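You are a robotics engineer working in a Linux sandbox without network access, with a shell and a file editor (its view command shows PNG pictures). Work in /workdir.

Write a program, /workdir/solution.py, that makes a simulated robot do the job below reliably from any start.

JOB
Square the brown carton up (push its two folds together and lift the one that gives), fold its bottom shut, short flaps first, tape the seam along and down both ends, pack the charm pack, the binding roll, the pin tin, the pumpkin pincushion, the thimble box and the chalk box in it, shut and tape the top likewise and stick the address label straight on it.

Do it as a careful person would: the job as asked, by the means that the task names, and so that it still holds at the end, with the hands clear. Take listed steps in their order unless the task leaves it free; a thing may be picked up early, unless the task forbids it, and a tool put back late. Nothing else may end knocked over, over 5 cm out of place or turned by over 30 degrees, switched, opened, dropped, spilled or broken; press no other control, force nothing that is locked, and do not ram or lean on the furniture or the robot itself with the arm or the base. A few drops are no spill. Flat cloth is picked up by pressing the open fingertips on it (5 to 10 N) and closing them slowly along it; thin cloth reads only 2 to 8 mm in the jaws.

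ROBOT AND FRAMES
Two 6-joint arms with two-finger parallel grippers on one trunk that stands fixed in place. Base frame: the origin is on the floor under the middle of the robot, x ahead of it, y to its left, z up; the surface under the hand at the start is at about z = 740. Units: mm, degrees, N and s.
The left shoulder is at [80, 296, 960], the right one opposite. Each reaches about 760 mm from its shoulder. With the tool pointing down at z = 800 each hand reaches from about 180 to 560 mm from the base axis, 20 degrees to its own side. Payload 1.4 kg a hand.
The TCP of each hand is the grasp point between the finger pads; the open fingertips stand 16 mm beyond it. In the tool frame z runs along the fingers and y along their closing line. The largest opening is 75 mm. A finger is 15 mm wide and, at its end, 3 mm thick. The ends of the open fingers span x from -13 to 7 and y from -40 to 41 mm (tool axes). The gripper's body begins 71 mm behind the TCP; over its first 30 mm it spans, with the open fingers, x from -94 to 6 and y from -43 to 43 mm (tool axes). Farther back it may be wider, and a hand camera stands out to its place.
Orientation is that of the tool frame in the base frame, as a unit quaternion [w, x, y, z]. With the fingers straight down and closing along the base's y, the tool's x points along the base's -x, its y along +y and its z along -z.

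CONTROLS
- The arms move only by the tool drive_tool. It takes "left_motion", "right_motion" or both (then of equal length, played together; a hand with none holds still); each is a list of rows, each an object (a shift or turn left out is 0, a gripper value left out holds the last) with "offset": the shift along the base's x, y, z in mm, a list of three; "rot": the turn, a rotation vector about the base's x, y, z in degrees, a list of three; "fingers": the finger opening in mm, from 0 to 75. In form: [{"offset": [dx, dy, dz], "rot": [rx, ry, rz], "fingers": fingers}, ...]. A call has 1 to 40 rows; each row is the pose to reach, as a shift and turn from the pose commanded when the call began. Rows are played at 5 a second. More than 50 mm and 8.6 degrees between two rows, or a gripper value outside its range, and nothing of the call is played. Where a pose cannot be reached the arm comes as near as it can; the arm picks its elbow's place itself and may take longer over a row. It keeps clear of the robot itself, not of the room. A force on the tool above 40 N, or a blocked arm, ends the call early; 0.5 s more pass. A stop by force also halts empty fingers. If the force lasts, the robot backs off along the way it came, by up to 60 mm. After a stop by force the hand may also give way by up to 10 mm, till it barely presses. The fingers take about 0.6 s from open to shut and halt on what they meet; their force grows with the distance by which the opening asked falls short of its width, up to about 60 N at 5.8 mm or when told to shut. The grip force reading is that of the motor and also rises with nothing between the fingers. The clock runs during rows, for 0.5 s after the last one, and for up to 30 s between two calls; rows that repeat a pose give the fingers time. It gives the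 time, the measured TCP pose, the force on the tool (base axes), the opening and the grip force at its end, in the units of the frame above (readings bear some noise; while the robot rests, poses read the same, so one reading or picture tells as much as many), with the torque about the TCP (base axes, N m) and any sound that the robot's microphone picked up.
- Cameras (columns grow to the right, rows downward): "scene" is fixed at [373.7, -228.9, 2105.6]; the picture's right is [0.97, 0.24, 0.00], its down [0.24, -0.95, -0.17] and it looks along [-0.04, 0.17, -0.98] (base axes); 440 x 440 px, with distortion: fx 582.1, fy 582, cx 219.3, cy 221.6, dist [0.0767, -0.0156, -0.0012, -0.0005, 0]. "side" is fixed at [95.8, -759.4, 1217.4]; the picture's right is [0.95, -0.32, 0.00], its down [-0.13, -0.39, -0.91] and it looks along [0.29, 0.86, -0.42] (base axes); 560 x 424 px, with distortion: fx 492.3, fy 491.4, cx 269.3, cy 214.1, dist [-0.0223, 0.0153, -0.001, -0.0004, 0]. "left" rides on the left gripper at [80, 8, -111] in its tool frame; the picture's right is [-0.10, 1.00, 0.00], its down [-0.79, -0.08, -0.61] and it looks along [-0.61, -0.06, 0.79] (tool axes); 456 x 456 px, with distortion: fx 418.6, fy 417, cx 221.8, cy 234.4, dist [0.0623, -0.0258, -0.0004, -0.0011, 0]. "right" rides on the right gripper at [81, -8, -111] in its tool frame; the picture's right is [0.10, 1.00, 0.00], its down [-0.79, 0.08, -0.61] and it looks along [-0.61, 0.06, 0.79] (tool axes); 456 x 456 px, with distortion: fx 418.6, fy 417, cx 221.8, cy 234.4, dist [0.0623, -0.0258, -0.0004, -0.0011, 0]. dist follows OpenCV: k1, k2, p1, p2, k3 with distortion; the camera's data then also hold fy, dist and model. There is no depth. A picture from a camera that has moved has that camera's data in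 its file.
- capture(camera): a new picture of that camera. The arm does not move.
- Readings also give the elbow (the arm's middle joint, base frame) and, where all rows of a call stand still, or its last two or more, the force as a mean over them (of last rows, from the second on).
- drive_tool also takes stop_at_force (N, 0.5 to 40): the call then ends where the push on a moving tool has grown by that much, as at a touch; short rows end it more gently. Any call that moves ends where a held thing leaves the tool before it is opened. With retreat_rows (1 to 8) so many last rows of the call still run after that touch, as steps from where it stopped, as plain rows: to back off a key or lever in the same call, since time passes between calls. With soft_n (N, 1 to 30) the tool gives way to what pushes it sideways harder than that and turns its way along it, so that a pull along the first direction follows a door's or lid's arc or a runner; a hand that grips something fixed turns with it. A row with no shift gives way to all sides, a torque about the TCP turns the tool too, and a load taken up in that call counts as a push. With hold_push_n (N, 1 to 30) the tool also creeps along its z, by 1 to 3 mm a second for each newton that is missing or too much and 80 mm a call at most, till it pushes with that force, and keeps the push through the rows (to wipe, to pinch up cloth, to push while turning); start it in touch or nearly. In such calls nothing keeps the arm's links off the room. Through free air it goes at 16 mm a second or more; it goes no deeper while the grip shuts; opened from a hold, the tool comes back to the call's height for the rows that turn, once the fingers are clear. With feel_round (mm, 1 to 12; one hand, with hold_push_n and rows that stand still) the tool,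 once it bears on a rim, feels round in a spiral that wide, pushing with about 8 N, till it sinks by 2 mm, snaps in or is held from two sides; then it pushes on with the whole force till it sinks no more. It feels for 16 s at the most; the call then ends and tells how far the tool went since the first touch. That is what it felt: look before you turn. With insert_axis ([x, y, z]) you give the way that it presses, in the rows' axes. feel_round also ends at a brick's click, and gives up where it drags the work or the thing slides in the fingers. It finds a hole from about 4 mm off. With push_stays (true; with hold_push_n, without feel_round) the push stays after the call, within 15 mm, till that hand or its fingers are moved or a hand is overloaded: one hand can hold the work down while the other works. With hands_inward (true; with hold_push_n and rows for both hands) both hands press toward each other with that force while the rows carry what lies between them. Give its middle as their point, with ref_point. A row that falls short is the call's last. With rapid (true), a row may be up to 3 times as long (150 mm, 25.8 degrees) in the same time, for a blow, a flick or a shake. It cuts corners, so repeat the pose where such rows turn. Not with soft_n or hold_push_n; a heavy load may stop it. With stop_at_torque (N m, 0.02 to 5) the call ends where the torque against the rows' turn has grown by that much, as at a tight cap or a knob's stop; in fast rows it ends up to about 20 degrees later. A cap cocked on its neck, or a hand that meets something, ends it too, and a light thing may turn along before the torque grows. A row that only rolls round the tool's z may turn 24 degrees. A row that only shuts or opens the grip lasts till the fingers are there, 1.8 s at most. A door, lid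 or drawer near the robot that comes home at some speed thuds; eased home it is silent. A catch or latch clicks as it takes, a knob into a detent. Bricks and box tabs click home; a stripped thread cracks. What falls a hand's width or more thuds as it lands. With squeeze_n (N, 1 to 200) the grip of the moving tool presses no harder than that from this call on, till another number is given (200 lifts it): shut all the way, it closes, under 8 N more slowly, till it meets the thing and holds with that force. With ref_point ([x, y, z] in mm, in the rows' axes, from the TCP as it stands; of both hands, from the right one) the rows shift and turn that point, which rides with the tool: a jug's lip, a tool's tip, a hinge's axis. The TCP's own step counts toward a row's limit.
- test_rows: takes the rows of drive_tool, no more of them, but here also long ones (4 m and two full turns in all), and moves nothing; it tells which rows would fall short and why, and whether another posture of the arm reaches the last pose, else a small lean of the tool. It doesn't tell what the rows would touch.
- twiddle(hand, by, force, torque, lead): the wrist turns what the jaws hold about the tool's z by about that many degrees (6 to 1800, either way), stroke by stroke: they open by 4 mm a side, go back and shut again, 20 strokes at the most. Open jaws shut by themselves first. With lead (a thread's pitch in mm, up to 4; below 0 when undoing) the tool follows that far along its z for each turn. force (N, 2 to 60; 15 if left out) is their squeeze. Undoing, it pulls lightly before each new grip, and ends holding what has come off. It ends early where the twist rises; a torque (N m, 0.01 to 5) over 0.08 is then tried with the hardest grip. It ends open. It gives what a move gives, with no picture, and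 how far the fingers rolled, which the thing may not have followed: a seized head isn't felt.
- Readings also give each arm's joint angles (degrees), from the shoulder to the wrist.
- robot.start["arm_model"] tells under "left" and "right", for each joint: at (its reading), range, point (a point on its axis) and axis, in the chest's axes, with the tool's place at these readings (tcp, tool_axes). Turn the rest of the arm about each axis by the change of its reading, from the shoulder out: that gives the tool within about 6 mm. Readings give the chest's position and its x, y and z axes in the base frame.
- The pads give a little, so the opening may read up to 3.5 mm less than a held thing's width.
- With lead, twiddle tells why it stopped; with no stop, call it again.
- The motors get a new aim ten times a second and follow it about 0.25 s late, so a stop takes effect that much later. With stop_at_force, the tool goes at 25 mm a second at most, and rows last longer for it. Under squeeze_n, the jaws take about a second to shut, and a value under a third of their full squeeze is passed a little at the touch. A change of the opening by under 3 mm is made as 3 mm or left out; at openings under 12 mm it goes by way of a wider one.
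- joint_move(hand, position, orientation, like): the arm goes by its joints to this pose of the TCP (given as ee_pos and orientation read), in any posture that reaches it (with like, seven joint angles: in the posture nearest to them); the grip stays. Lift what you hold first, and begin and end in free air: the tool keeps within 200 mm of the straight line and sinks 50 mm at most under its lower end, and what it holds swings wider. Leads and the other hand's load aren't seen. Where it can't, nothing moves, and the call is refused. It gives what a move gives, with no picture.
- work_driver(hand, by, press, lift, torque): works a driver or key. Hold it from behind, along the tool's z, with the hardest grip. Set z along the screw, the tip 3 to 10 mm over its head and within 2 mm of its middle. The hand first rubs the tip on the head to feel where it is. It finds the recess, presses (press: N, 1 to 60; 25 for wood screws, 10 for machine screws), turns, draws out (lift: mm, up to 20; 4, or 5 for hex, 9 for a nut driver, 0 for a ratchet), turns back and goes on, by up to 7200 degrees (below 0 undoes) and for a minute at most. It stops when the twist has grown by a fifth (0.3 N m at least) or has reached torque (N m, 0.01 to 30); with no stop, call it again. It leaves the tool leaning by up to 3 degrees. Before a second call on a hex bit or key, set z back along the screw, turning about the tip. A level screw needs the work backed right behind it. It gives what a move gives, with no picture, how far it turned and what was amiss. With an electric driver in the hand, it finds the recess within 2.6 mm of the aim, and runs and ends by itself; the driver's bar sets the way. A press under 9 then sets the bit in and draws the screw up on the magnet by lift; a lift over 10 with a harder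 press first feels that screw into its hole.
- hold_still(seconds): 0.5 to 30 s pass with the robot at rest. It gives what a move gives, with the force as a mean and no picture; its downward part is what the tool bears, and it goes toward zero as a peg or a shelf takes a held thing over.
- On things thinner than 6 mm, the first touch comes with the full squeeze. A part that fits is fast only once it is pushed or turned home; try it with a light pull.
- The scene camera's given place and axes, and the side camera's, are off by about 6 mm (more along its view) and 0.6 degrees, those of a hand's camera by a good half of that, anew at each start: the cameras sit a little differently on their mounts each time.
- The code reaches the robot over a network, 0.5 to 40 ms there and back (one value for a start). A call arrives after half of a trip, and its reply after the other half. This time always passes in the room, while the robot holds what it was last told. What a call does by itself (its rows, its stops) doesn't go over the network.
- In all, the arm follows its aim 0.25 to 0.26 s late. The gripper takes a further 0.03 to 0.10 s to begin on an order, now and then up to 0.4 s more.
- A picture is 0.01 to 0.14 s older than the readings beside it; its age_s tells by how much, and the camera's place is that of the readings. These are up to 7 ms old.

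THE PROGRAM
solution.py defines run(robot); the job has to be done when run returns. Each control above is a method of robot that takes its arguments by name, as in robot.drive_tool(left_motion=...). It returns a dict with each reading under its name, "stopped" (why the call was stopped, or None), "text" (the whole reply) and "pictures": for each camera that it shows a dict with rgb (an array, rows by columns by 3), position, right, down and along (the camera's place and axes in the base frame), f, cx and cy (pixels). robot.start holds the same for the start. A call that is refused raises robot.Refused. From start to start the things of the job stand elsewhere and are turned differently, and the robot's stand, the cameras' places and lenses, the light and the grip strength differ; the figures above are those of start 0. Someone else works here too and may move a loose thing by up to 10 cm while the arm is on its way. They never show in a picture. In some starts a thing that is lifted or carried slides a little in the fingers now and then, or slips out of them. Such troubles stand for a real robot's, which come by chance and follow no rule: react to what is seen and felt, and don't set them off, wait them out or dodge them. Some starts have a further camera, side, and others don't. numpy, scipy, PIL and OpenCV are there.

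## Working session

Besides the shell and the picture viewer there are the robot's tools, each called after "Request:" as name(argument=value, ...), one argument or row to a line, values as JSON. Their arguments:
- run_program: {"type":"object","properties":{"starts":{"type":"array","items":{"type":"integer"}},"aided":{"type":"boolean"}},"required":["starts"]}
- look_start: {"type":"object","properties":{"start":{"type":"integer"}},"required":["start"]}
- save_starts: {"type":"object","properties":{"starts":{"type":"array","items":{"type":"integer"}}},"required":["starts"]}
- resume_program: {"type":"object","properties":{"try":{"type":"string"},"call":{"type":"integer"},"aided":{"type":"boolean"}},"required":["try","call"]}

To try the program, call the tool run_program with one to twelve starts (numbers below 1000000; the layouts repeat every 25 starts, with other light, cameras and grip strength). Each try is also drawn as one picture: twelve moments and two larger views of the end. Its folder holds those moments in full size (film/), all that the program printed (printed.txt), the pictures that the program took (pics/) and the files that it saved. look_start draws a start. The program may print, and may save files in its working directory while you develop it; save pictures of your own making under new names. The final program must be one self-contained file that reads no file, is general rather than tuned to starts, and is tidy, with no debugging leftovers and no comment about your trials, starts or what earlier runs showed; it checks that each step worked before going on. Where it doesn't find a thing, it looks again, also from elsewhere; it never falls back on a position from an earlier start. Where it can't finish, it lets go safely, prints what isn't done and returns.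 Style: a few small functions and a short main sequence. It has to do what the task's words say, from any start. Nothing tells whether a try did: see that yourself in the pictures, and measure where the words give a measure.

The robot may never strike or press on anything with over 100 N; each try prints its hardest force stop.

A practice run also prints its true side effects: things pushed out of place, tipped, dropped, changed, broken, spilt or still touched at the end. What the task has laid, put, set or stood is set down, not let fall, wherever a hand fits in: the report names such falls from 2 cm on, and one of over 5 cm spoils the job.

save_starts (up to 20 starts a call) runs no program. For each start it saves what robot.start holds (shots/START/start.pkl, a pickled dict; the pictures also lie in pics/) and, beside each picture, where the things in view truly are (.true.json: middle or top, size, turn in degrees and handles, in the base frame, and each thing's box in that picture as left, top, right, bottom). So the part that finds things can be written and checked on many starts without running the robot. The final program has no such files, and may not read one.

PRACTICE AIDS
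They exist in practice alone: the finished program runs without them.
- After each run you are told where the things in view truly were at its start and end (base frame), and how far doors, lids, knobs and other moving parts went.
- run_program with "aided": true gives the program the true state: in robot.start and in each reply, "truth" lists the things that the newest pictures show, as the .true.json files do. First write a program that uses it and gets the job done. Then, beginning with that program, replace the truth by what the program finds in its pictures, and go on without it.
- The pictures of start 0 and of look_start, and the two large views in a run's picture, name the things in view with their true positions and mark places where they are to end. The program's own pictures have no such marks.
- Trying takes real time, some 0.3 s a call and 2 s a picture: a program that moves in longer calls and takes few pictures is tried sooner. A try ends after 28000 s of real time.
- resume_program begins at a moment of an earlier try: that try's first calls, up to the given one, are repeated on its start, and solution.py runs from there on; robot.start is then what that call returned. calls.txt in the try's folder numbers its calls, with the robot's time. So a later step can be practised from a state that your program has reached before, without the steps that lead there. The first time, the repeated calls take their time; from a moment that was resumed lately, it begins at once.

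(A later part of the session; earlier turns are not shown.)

```bash
cd /workdir && ls && wc -l src/*.py
```

```text
__pycache__
ba0.py
ba1.py
ca1.py
ca2.py
ca3.py
cam.py
crop
dry.py
dry_all.txt
dry_extra.py
ed.py
exp
feas.py
folds.py
grid.py
it0.py
lay.py
lay2.py
lg
m1.py
mk
mock.py
mont.py
off.py
p1.py
p2.py
p3.py
p4.py
pics
pl1.py
pl2.py
pl3.py
pl4.py
pl5.py
pl6.py
pl7.py
px
runs
shots
show
sm
solution.py
src
src_old
st
start0
syn.py
tone.py
tr.py
tryat.py
v
   343 src/base.py
   487 src/carton.py
    68 src/dev.py
    52 src/dev0.py
   390 src/goods.py
    79 src/main.py
   208 src/plan.py
   264 src/sight.py
   158 src/tape.py
   271 src/things.py
  2320 total
```

```bash
cd /workdir && cat src/goods.py
```

```text
# ---------------------------------------------------------------- picking up and putting down

LIFT = 35 * Z  # so far a thing goes straight up and down, past its neighbours


def over(pose, righting=0):
    """Where a hand hovers before it comes down to a pose; a leaning hand that is righted has that pose better in sight."""
    above = pose + (70 * Z - (50 + 2 * righting) * (X + Y) * pose.R[:, 2])
    return above * Pose(R=rotmat(righting * max(0, -pose.R[2, 0]) * Y))


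def grasps(name, lean, askew=0, tilt=0):
    """Tool poses in a thing's frame that hold it by its sides; a positive lean lowers the camera."""
    turn = rotmat(askew * Z) @ rotmat(tilt * X)
    if name == "gun":
        return [Pose((-75, -17, 30), turn @ rotmat(-lean / 2 * Y) @ DOWN)]
    form, size, _ = GOODS[name]
    yaws = range(0, 360, 90 if form is CUBE else 20)
    height = 16 if form is PLUMP else size[2] - abs(tilt) / 4
    return [upright(height * Z, yaw) * Pose(R=turn @ rotmat(-lean * Y) @ DOWN) * Pose((4, 0, -8)) for yaw in yaws]


def thickness(name, grasp):
    """The width of a thing between the fingers."""
    return BULK[name][0][1][np.abs(grasp.R[:2, 1]).argmax()]


def slant(name, grasp):
    """How much wider a boxy thing is for being taken askew."""
    return 25 * np.abs(grasp.R[:2, 1]).min() * (name == "gun" or GOODS[name][0] is CUBE)


def opening(name, grasp):
    return min(75, thickness(name, grasp) + slant(name, grasp) + 22)


def holds(arm, name, grasp):
    return -11 < arm.width - thickness(name, grasp) < 7 + slant(name, grasp)


def reaching(g, hand, name, frame, grasp, blocks=()):
    """Rates how a hand can take or leave a thing in a frame, with some further blocks in its way."""
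    pose = frame * grasp
    for each in (pose, over(pose), pose + LIFT, pose.toward(over(pose), 0.5)):
        yield room(g.arms[hand], each, opening(name, grasp), [*g.blocks(name), *blocks])


def takes(g, name, frame, blocks=()):
    """The ways to take a thing that are within reach, each as a rating, a hand and a grasp."""
    for (askew, tilt), lean, hand in itertools.product(((0, 0), (-12, 0), (12, 0), (0, -12), (0, 12)), range(-30, 61, 10), SIDE):
        for grasp in grasps(name, lean, askew, tilt):
            liking = min(18 - max(lean / 5, -lean / 3) - abs(askew) / 3 - abs(tilt) / 2, 67 - thickness(name, grasp) - slant(name, grasp))
            if g.arms[hand].margin(frame * grasp) > 0:
                yield min(liking, *reaching(g, hand, name, frame, grasp, blocks)), hand, grasp


def lay_flat(g, name):
    """Turns a good that stands on its edge so far over that it settles on a face."""
    thick, others = GOODS[name][1][2], g.blocks(name)
    middle = g.things[name][0].pose
    half = middle.p[2] - TABLE

    def way(side, camera, lean):
        edge = Pose(middle * (side * thick / 2 * Z) - half * Z, axes(Z, side * middle.R[:, 2]))
        grasp = tip(vec(-thick / 2, 0, 2 * half - 15), rotmat(lean * X) @ axes(-Z, camera * Y))
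        poses = [edge * Pose(R=rotmat(angle * Y)) * grasp for angle in (0, 25, 50)]
        return [poses[0] * Pose(-45 * Z), *poses, poses[-1] * Pose(-45 * Z)], edge * Pose(half * X)

    def rate(option):
        poses, landing = way(*option[1:])
        yield 20 - abs(option[-1]) / 5
        yield apart(bulk(name, landing), others) + 10
        yield from (room(g.arms[option[0]], pose, thick + 30, others) for pose in poses)

    (hand, *choice), rating = best(itertools.product(SIDE, (1, -1), (1, -1), range(-45, 46, 15)), rate)
    log("lay flat", hand, *choice, rating)
    check(rating > -6, f"there is no room to lay the {name} flat")
    poses, landing = way(*choice)
    travel(g, hand, poses[0], thick + 30)
    g.move(speed=60, **{hand: poses[1]})
    g.grip(rows=5, squeeze=10, **{hand: 0})
    g.move(speed=40, spin=25, **{hand: poses[2:4]})
    note(g, name, landing)
    g.grip(**{hand: thick + 30})
    g.move(speed=60, **{hand: [poses[4], poses[4] + LIFT]})
    g.frames[name], g.arms[hand].idle = None, True


def whereabouts(g, name):
    """The frame of a thing on the table; a good that has fallen on its edge is first laid flat."""
    for _ in range(4):
        frame = g.frames[name] or locate(g, name)
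        if frame.R[2, 2] > 0.9:
            return frame
        lay_flat(g, name)
    raise Failed(f"the {name} does not lie flat")


def hover(g, hand, name, grasp):
    """The pose over a thing that has it best in sight, of those from which the way down is clear."""
    def rate(above):
        yield 3
        yield room(g.arms[hand], above, opening(name, grasp), g.blocks())
        yield from (room(g.arms[hand], above.toward(pose, share), opening(name, grasp), g.blocks(name)) for share in (0.3, 0.6))

    pose = g.frames[name] * grasp
    return best((over(pose, righting) for righting in (20, 10, 0)), rate)[0]


def approach(g, name, plan):
    """Brings a hand over a thing, until a look from there shows it still in its place; gives the plan for that place."""
    seen = None
    for _ in range(5):
        frame = whereabouts(g, name)
        hand, grasp, *rest = plan(frame)
        park(g, OTHER[hand])
        travel(g, hand, hover(g, hand, name, grasp), opening(name, grasp))
        if seen and seen.gap(frame)[0] < 15:
            return hand, grasp, *rest
        seen, g.frames[name] = frame, FINDERS[name](g, [View(g, "scene"), View(g, hand)])
        g.arms[hand].idle = True
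    raise Failed(f"the {name} does not stay where it is seen")


def pick(g, name, plan):
    """Lifts a thing; plan gives the hand, the grasp and anything else for the frame in which it lies."""
    squeeze, weight = (10, 0.4) if name in GOODS else (200, 4.3)
    for _ in range(4):
        hand, grasp, *rest = approach(g, name, plan)
        arm, pose = g.arms[hand], g.frames[name] * grasp
        g.homes.setdefault(name, g.frames[name])
        g.move(speed=80, **{hand: arm.goal.toward(pose, 0.7)})
        g.move(speed=60, **{hand: pose + arm.lag.clip(-5, 5) * (X + Y)})
        if arm.pose.gap(pose)[0] < 10:
            g.grip(rows=5, squeeze=squeeze, **{hand: 0})
        state(g, "took " + name)
        if holds(arm, name, grasp):
            arm.load = weight, grasp.inv() * np.mean([centre for centre, _ in BULK[name]], 0)
            g.move(speed=80, **{hand: [pose + LIFT, over(pose)]})
        if holds(arm, name, grasp):
            del g.things[name]
            arm.carried, arm.held, arm.idle = (name, grasp), lining(bulk(name, grasp.inv())), True
            return hand, *rest
        let_go(g, hand, opening(name, grasp))
        g.move(**{hand: over(pose)})
        g.frames[name], arm.idle = None, True
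    raise Failed(f"the {name} cannot be picked up")


def let_go(g, hand, width):
    arm = g.arms[hand]
    arm.carried, arm.load, arm.held = None, (0.0, np.zeros(3)), np.zeros((0, 4))
    g.move(**{hand: arm.goal})
    g.grip(**{hand: width})


def put(g, hand, frame):
    """Sets what a hand carries down on the table."""
    name, grasp = g.arms[hand].carried
    travel(g, hand, over(frame * grasp))
    check(holds(g.arms[hand], name, grasp), f"the {name} has slipped out of the fingers")
    g.move(speed=70, **{hand: [frame * grasp + LIFT, frame * grasp]})
    note(g, name, frame)
    let_go(g, hand, opening(name, grasp))
    g.move(**{hand: over(frame * grasp)})
    g.arms[hand].idle = True


def handy(g, name, frame, blocks=()):
    return any(take[0] > 2 for take in takes(g, name, frame, blocks))


def draw_out(g, name):
    """Slides a good that is too hemmed in for a grasp into the open, under the fingertips of one hand, if there is a way."""
    frame, others = g.frames[name], g.blocks(name)
    top, crowding = frame * (GOODS[name][1][2] * Z), min(0, apart(g.things[name], others))
    places = likeliest(np.minimum(clearance(g, others), 75) - away(top) / 3, [0], 6)

    def way(hand, step, lean, turn):
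        start = tip(top, attitudes(hand, top, [lean], [turn], [turn])[0])
        return [start * Pose(-35 * Z), start, start + step, start + (step + LIFT)]

    def rate(option):
        hand, step, lean, turn = option
        yield 16 - norm(step) / 20 - lean / 20
        yield from (apart(bulk(name, frame + share * step), others) + 5 - crowding for share in (0.25, 0.5, 0.75, 1))
        yield from (room(g.arms[hand], pose, 24, others) for pose in way(*option))
        yield 50 * handy(g, name, frame + step)

    option, rating = best(itertools.product(SIDE, [place.p - frame.p for place in places], (15, 25, 35, 44), range(-60, 61, 20)), rate)
    log("draw out", name[:5], *option, rating)
    if rating > 2:
        hand, poses = option[0], way(*option)
        park(g, OTHER[hand])
        travel(g, hand, poses[0], 24)
        g.move(speed=50, **{hand: poses[1]})
        g.move(push={hand: -8 * Z}, **{hand: poses[1]})
        g.move(speed=40, push={hand: pull(poses)}, **{hand: poses[1:3]})
        g.move(speed=80, **{hand: [g.arms[hand].pose, poses[3]]})
        g.arms[hand].idle = True
        note(g, name, frame + option[1])


def shift(g, name, frames):
    """Moves a thing to one of some frames, the best ones first."""
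    def plan(frame):
        def rate(option):
            (number, there), (spare, hand, grasp) = option
            yield min(spare, 12 - 8 * number / len(frames))
            yield from reaching(g, hand, name, there, grasp)

        option, rating = best(itertools.product(enumerate(frames), takes(g, name, frame)), rate)
        if rating < -3:
            raise NoRoom(f"there is no room to move the {name}")
        (_, there), (_, hand, grasp) = option
        log("shift", name[:5], hand[0], np.round(there.p[:2]), rating)
        return hand, grasp, there

    if name in GOODS and not handy(g, name, whereabouts(g, name)):
        draw_out(g, name)
    put(g, *pick(g, name, plan))


def likeliest(liking, yaws, count=12):
    """Frames at the places that are liked best, 24 mm apart."""
    order = np.argsort(-liking[::6, ::6], axis=None)[:count]
    return [upright(place, yaw) for place in GRID[::6, ::6].reshape(-1, 3)[order] for yaw in yaws]


def clear_places(g, name, liking, count):
    """Frames for a good at the places that are liked best, clear of the other things."""
    others = g.blocks(name)
    frames = likeliest(liking - 500 * (clearance(g, others, brink=40) < 42), range(0, 360, 30), count)
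    return [frame for frame in frames if apart(bulk(name, frame), others) > 12]


def in_way(g, blocks):
    return [name for name in GOODS if name in g.things and apart(g.things[name], blocks) < 5]


def make_room(g, blocks):
    """Moves goods out of some blocks and from where the standing carton would bar them; tells whether there were any."""
    standing, moved = [Block(g.spot + 87 * Z, (170, 230, 174))], False
    for name in sorted(set(GOODS) & set(g.things), key=lambda name: g.things[name][0].pose.p[0]):
        barring = name in in_way(g, blocks)
        if barring or not handy(g, name, whereabouts(g, name), standing):
            free = np.min([clearance(g, g.blocks(name) + blocks), away(g.spot.p) - 130, away(g.things["gun"][1].pose.p) - 170], axis=0)
            liking = 3 * np.minimum(free, 56) - np.abs(away(shoulder("left")) - 380) / 4 - away(shoulder("right")) / 10
            frames = clear_places(g, name, liking - 500 * (clearance(g, blocks, brink=40) < 48), 20)
            better = [frame for frame in frames if handy(g, name, frame, standing)]
            with contextlib.suppress(NoRoom):
                shift(g, name, better + [frame for frame in frames if barring and frame not in better])
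                moved = True
    return moved


# ---------------------------------------------------------------- packing

STOWAGE = {  # in the order of packing, each good's frame over the middle of the carton's underside
    "charm pack": upright((0, 66, 7), -90), "binding roll": upright((-39, 0, 7)),
    "pin tin": upright((-39, 0, 45)), "pumpkin pincushion": upright((6, 66, 31), -90),
    "thimble box": upright((14, -66, 7), 90), "chalk box": upright((14, -62, 39), 90)}


def packed(g, name):
    return g.carton is not None and g.carton.foot > 0 and (np.abs(g.carton.rim.inv() * g.frames[name].p)[:2] < (72, 102)).all()


def stowing(g, name):
    """A good's way down from the rim frame, as deep as the right hand fits into the carton, and the lean of the grasp for that."""
    def frames(drop, lean, turn, inset, tilt):
        frame = STOWAGE[name] * upright((inset, 0, drop - g.carton.height), turn)
        above = Pose(frame * vec(2, 0, 95 - frame.p[2]), rotmat(-tilt * Y) @ frame.R)
        return [frame.toward(above, share) for share in (1, 0.6, 0.3, 0)]

    def rate(option):
        drop, lean, turn, inset, tilt = option
        yield 7 - drop / 3 - abs(turn) / 20 - abs(inset) / 8 + (lean - tilt) / 30
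        grasp, way = grasps(name, lean)[0], [g.carton.rim * frame for frame in frames(*option)]
        yield from (room(g.right, frame * grasp, thickness(name, grasp) + 10, g.blocks(name)) for frame in way[::-1])
        yield apart(bulk(name, way[-1] + 10 * Z), g.things["carton"])

    option, rating = best(itertools.product(range(0, 41, 2), range(0, -16, -3), (0, -10, 10, -20, 20), (0, -2, 3, 6), (0, 15)), rate)
    log("stow", name[:5], *option, rating)
    check(rating > -3, f"there is no room for the {name} in the carton")
    return frames(*option), option[1]


def fetch(g, name, lean):
    """Picks a good up with the right hand leaning so; where it lies too far off for that, it is first moved nearer."""
    def rated(frame):
        options = [grasp for grasp in grasps(name, lean) if thickness(name, grasp) < 60]
        return best(options, lambda grasp: reaching(g, "right", name, frame, grasp))

    def plan(frame):
        grasp, rating = rated(frame)
        check(rating > -3, f"there is no room to grasp the {name}")
        return "right", grasp

    for _ in range(3):
        if rated(whereabouts(g, name))[1] > 2:
            break
        free = np.minimum(clearance(g, g.blocks(name), brink=4), clearance(g, g.things["carton"], brink=100) - 20)
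        liking = 5 * np.minimum(free, 55) - np.maximum(away(shoulder("right")), 390) - away(g.frames[name].p) / 4
        shift(g, name, sorted(clear_places(g, name, liking, 40), key=lambda frame: -min(8, rated(frame)[1])))
    pick(g, name, plan)


def pack(g, name):
    """Sets a good down in its place in the carton."""
    if g.frames[name] and packed(g, name):
        return
    bring_back(g)
    way, lean = stowing(g, name)
    fetch(g, name, lean)
    rim, grasp = track(g, g.carton, hands=["left"], skew=0).rim, grasps(name, lean)[0]
    park(g, "left")
    travel(g, "right", rim * way[0] * grasp)
    g.move(speed=70, right=[rim * frame * grasp + -4 * Z for frame in way])
    state(g, "stowed %s" % np.round(g.right.lag), show=())
    check(holds(g.right, name, grasp) and g.right.lag[2] > -15, f"the {name} does not go into the carton")
    note(g, name, rim * STOWAGE[name] + -g.carton.height * Z)
    let_go(g, "right", thickness(name, grasp) + 10)
    g.move(speed=100, right=[rim * frame * grasp for frame in way[::-1]])
    g.right.idle = True


# ---------------------------------------------------------------- the label

def see_label(g, frame, droop=0):
    """How the label lies off a frame, or hangs down from its pinched end by an angle there; None if no look shows that clearly."""
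    def shape(numbers):
        hanging = Pose(-30 * X, rotmat((droop + numbers[3]) * Y)) * Pose(30 * X)
        return [frame * hanging * upright((*numbers[:2], 0), numbers[2]) * part(CUBE, 0, (90, 56, 0.4))]

    for turn in (0, 40, -40):
        numbers, contrast = fit(look(g, frame.p, ["right"], turn), WHITE, shape, np.zeros(4), (12, 12, 10, droop / 4))
        state(g, "label %s %.2f" % (numbers, contrast), show=("address label",))
        if contrast > 0.4 and norm(numbers[:2]) < 25:
            return upright((*numbers[:2], 0), numbers[2])


def peel_label(g, place):
    """Peels the label off its feeder with the left hand and holds it over its place; gives the pinch, in its frame."""
    label = locate(g, "label") + 75 * Z
    pinches = [(turn, pitch, tip(-30 * X, rotmat(turn * Z) @ rotmat(pitch * Y) @ axes(X, camera * Y)))
               for turn in range(-60, 61, 10) for pitch in (18, 26, 34, 42) for camera in (-1, 1)]

    def rate(option):
        turn, pitch, pinch = option
        yield 15 - (abs(turn) + abs(pitch - 26)) / 6
        yield from (room(g.left, frame * pinch, 20, g.blocks("label", "carton"), g.things["label"] + g.things["carton"]) for frame in (label, place + 8 * Z))

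    (_, pitch, pinch), rating = best(pinches, rate)
    log("pinch", _, pitch, rating)
    check(rating > -3, "there is no room to take the label")
    travel(g, "left", label * pinch * Pose(-35 * Z), 24)
    g.move(speed=40, left=label * pinch)
    g.grip(rows=4, squeeze=15, left=0)
    g.move(speed=25, left=[label * Pose(shift) * pinch for shift in ((-10, 0, 15), (-20, 0, 70))])
    g.left.held = vec((0, 0, 45, 30), (0, 0, 75, 30))
    travel(g, "left", place * pinch + 75 * Z)
    g.left.held = np.zeros((0, 4))
    return (see_label(g, place + 75 * Z, pitch + 4) or Pose()).inv() * pinch


def stick_label(g):
    """Lays the label lengthwise on the shut carton and presses it on."""
    carton = track(g, g.carton, skew=0)
    place = carton.rim * upright((-34, 40, 2), -90)

    def dab(x, y, height):
        return tip(place * vec(x, y, height), carton.leaning(20, 25))

    pinch = peel_label(g, place)
    g.move(speed=50, left=place * Pose(7 * Z, rotmat(-5 * Y)) * pinch)
    travel(g, "right", dab(36, 0, 45), 0)
    for x, y in ((36, 0), (0, 0), (-34, 0), *itertools.product((-34, 0, 34), (-18, 18))):
        g.move(speed=80, right=[dab(x, y, 20), dab(x, y, 1)])
        g.move(push=dict(right=-8 * Z), right=dab(x, y, 1))
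        if not g.left.idle:
            state(g, "dab", True, show=("address label",))
            g.grip(left=8)
            g.move(speed=30, left=g.left.goal + place.R @ (-45, 0, 5))
            park(g, "left")
        g.move(speed=80, right=[dab(x, y, 1), dab(x, y, 20)])
    laid = see_label(g, track(g, carton, skew=0).rim * carton.rim.inv() * place)
    check(laid and laid.gap(Pose())[1] < 6, "the label does not lie straight on the carton")
```

```bash
cd /workdir && cat src/main.py && cat mk && cat sm
```

```text
# ---------------------------------------------------------------- the job

TRIES = 5


def free_hand(g, hand):
    """Takes a hand off the work, and lays down what it carries or looks for what it has lost."""
    arm, carried = g.arms[hand], g.arms[hand].carried
    arm.point = FINGERTIPS
    if carried and holds(arm, *carried):
        g.move(speed=80, **{hand: arm.goal + max(30, TABLE + 240 - arm.goal.p[2]) * Z})
        return put(g, hand, g.frames[carried[0]])
    if carried:
        name, fallen = carried[0], arm.goal * carried[1].inv()
        note(g, name, placed((*fallen.p[:2], heading(fallen.R[:, 0]))))
        g.frames[name] = g.frames[name] if packed(g, name) else None
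    let_go(g, hand, min(75, arm.width + 20))
    g.move(speed=80, **{hand: [arm.goal * Pose(-45 * Z), arm.goal * Pose(-45 * Z) + 40 * Z]})
    park(g, hand)


def recover(g):
    """Frees both hands after some trouble, and looks where things are now."""
    with contextlib.suppress(Failed):
        g.move(left=g.left.pose, right=g.right.pose)
    for hand in ("left", "right", "left"):
        with contextlib.suppress(Failed):
            if g.arms[hand].goal.gap(PARK[hand])[0] > 20 or g.arms[hand].carried:
                free_hand(g, hand)
    with contextlib.suppress(Failed):
        if g.carton:
            track(g, g.carton, *g.doubts, trust=0)


def attempt(g, step, *details):
    """Tries a step a few times; tells whether it has worked."""
    for _ in range(TRIES):
        try:
            log("STEP", DEV.n, step.__name__, *details)
            step(g, *details)
            return True
        except Exception as trouble:
            log("TROUBLE", trouble, "" if isinstance(trouble, Failed) else __import__("traceback").format_exc()[-400:])
            print("Trouble:", trouble)
            recover(g)
    return False


def tidy_up(g):
    """Puts the tape gun back where it was found, as nearly as the carton lets it, and the hands out of the way."""
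    home = g.homes.get("gun")
    if home and np.any(locate(g, "gun").gap(home) > vec(30, 15)):
        places = [home + (x, y, 0) for x, y in itertools.product((-18, 0, 18), repeat=2)]
        shift(g, "gun", [max(places, key=lambda place: min(8, apart(bulk("gun", place), g.things["carton"])) - place.gap(home)[0] / 4)])
        check(np.all(locate(g, "gun").gap(home) < vec(38, 20)), "the gun is not back in its place")
    park(g)


SHUTTING = [(fold_short_flap, LEFT), (fold_short_flap, RIGHT), (fold_long_flap, FAR), (fold_long_flap, NEAR)]
JOB = {"find the things": [(get_ready,)],
       "square the carton up": [(open_flat,), (square_up,)],
       "fold the bottom shut": [(turn_gun,), (stand_up,), *SHUTTING],
       "tape the bottom": [(tape,)],
       "turn the carton over": [(lay_down,), (stand_up,)],
       **{f"pack the {name}": [(pack, name)] for name in STOWAGE},
       "fold the top shut": SHUTTING,
       "tape the top": [(tape,)],
       "stick the label on": [(stick_label,)]}


def run(robot):
    g, to_do = Rig(robot), list(JOB)
    while to_do and all(attempt(g, *step) for step in JOB[to_do[0]]):
        to_do.pop(0)
    if not attempt(g, tidy_up):
        to_do.append("put the tape gun back")
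    print("Not done: " + "; ".join(to_do) if to_do else "The job is done.")
#!/usr/bin/env python3
# mk files... [@run:call]   (dev build);  mk final
import sys,pickle,base64,glob,os,py_compile,re
os.chdir('/workdir')
fs=[a for a in sys.argv[1:] if a[0]!='@' and a!='final']
core=[f'src/{n}.py' for n in 'base plan sight things carton tape goods main'.split() if os.path.exists(f'src/{n}.py')]
if 'final' in sys.argv:
    s=''.join(l for f in core for l in open(f) if not re.match(r'\s*(log|state|side)\(',l))
else: s=''.join(open(f).read() for f in core+['src/dev.py']+fs)
for a in sys.argv[1:]:
    if a[0]=='@':
        r,c,*k=a[1:].split(':'); d=glob.glob(f'runs/{r}*')[0] if '_' not in r else f'runs/{r.replace("_","_start")}'; f=open(d+'/states.bin','rb'); S={}
        try:
            while 1: n,b=pickle.load(f); S[n]=b
        except EOFError: pass
        s+='\nRESUME = (%s, %r)\n'%(c,base64.b64encode(S[int((k or [c])[0])])); print(d)
open('solution.py','w').write(s); py_compile.compile('solution.py',doraise=True)
#!/bin/bash
# sm [run]: troubles of each start of the newest run_program call
cd /workdir; N=${1:-$(ls -dt runs/*/ | head -1 | cut -d/ -f2 | cut -d_ -f1)}
for R in runs/${N}_*/; do echo "== ${R:5} $(date -r $R/calls.txt +%H:%M) $(tail -1 $R/calls.txt | cut -d' ' -f1-3) $(tail -1 $R/printed.txt | cut -c1-40)"
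[ -f $R/log.txt ] && awk '/^STEP/{s=$2" "$3" "$4} /^ *#[0-9]/{n=$1} /^TROUBLE/{$1="";print "  "s" "n":"$0}' $R/log.txt | cut -c1-130 || grep Trouble $R/printed.txt; done
```

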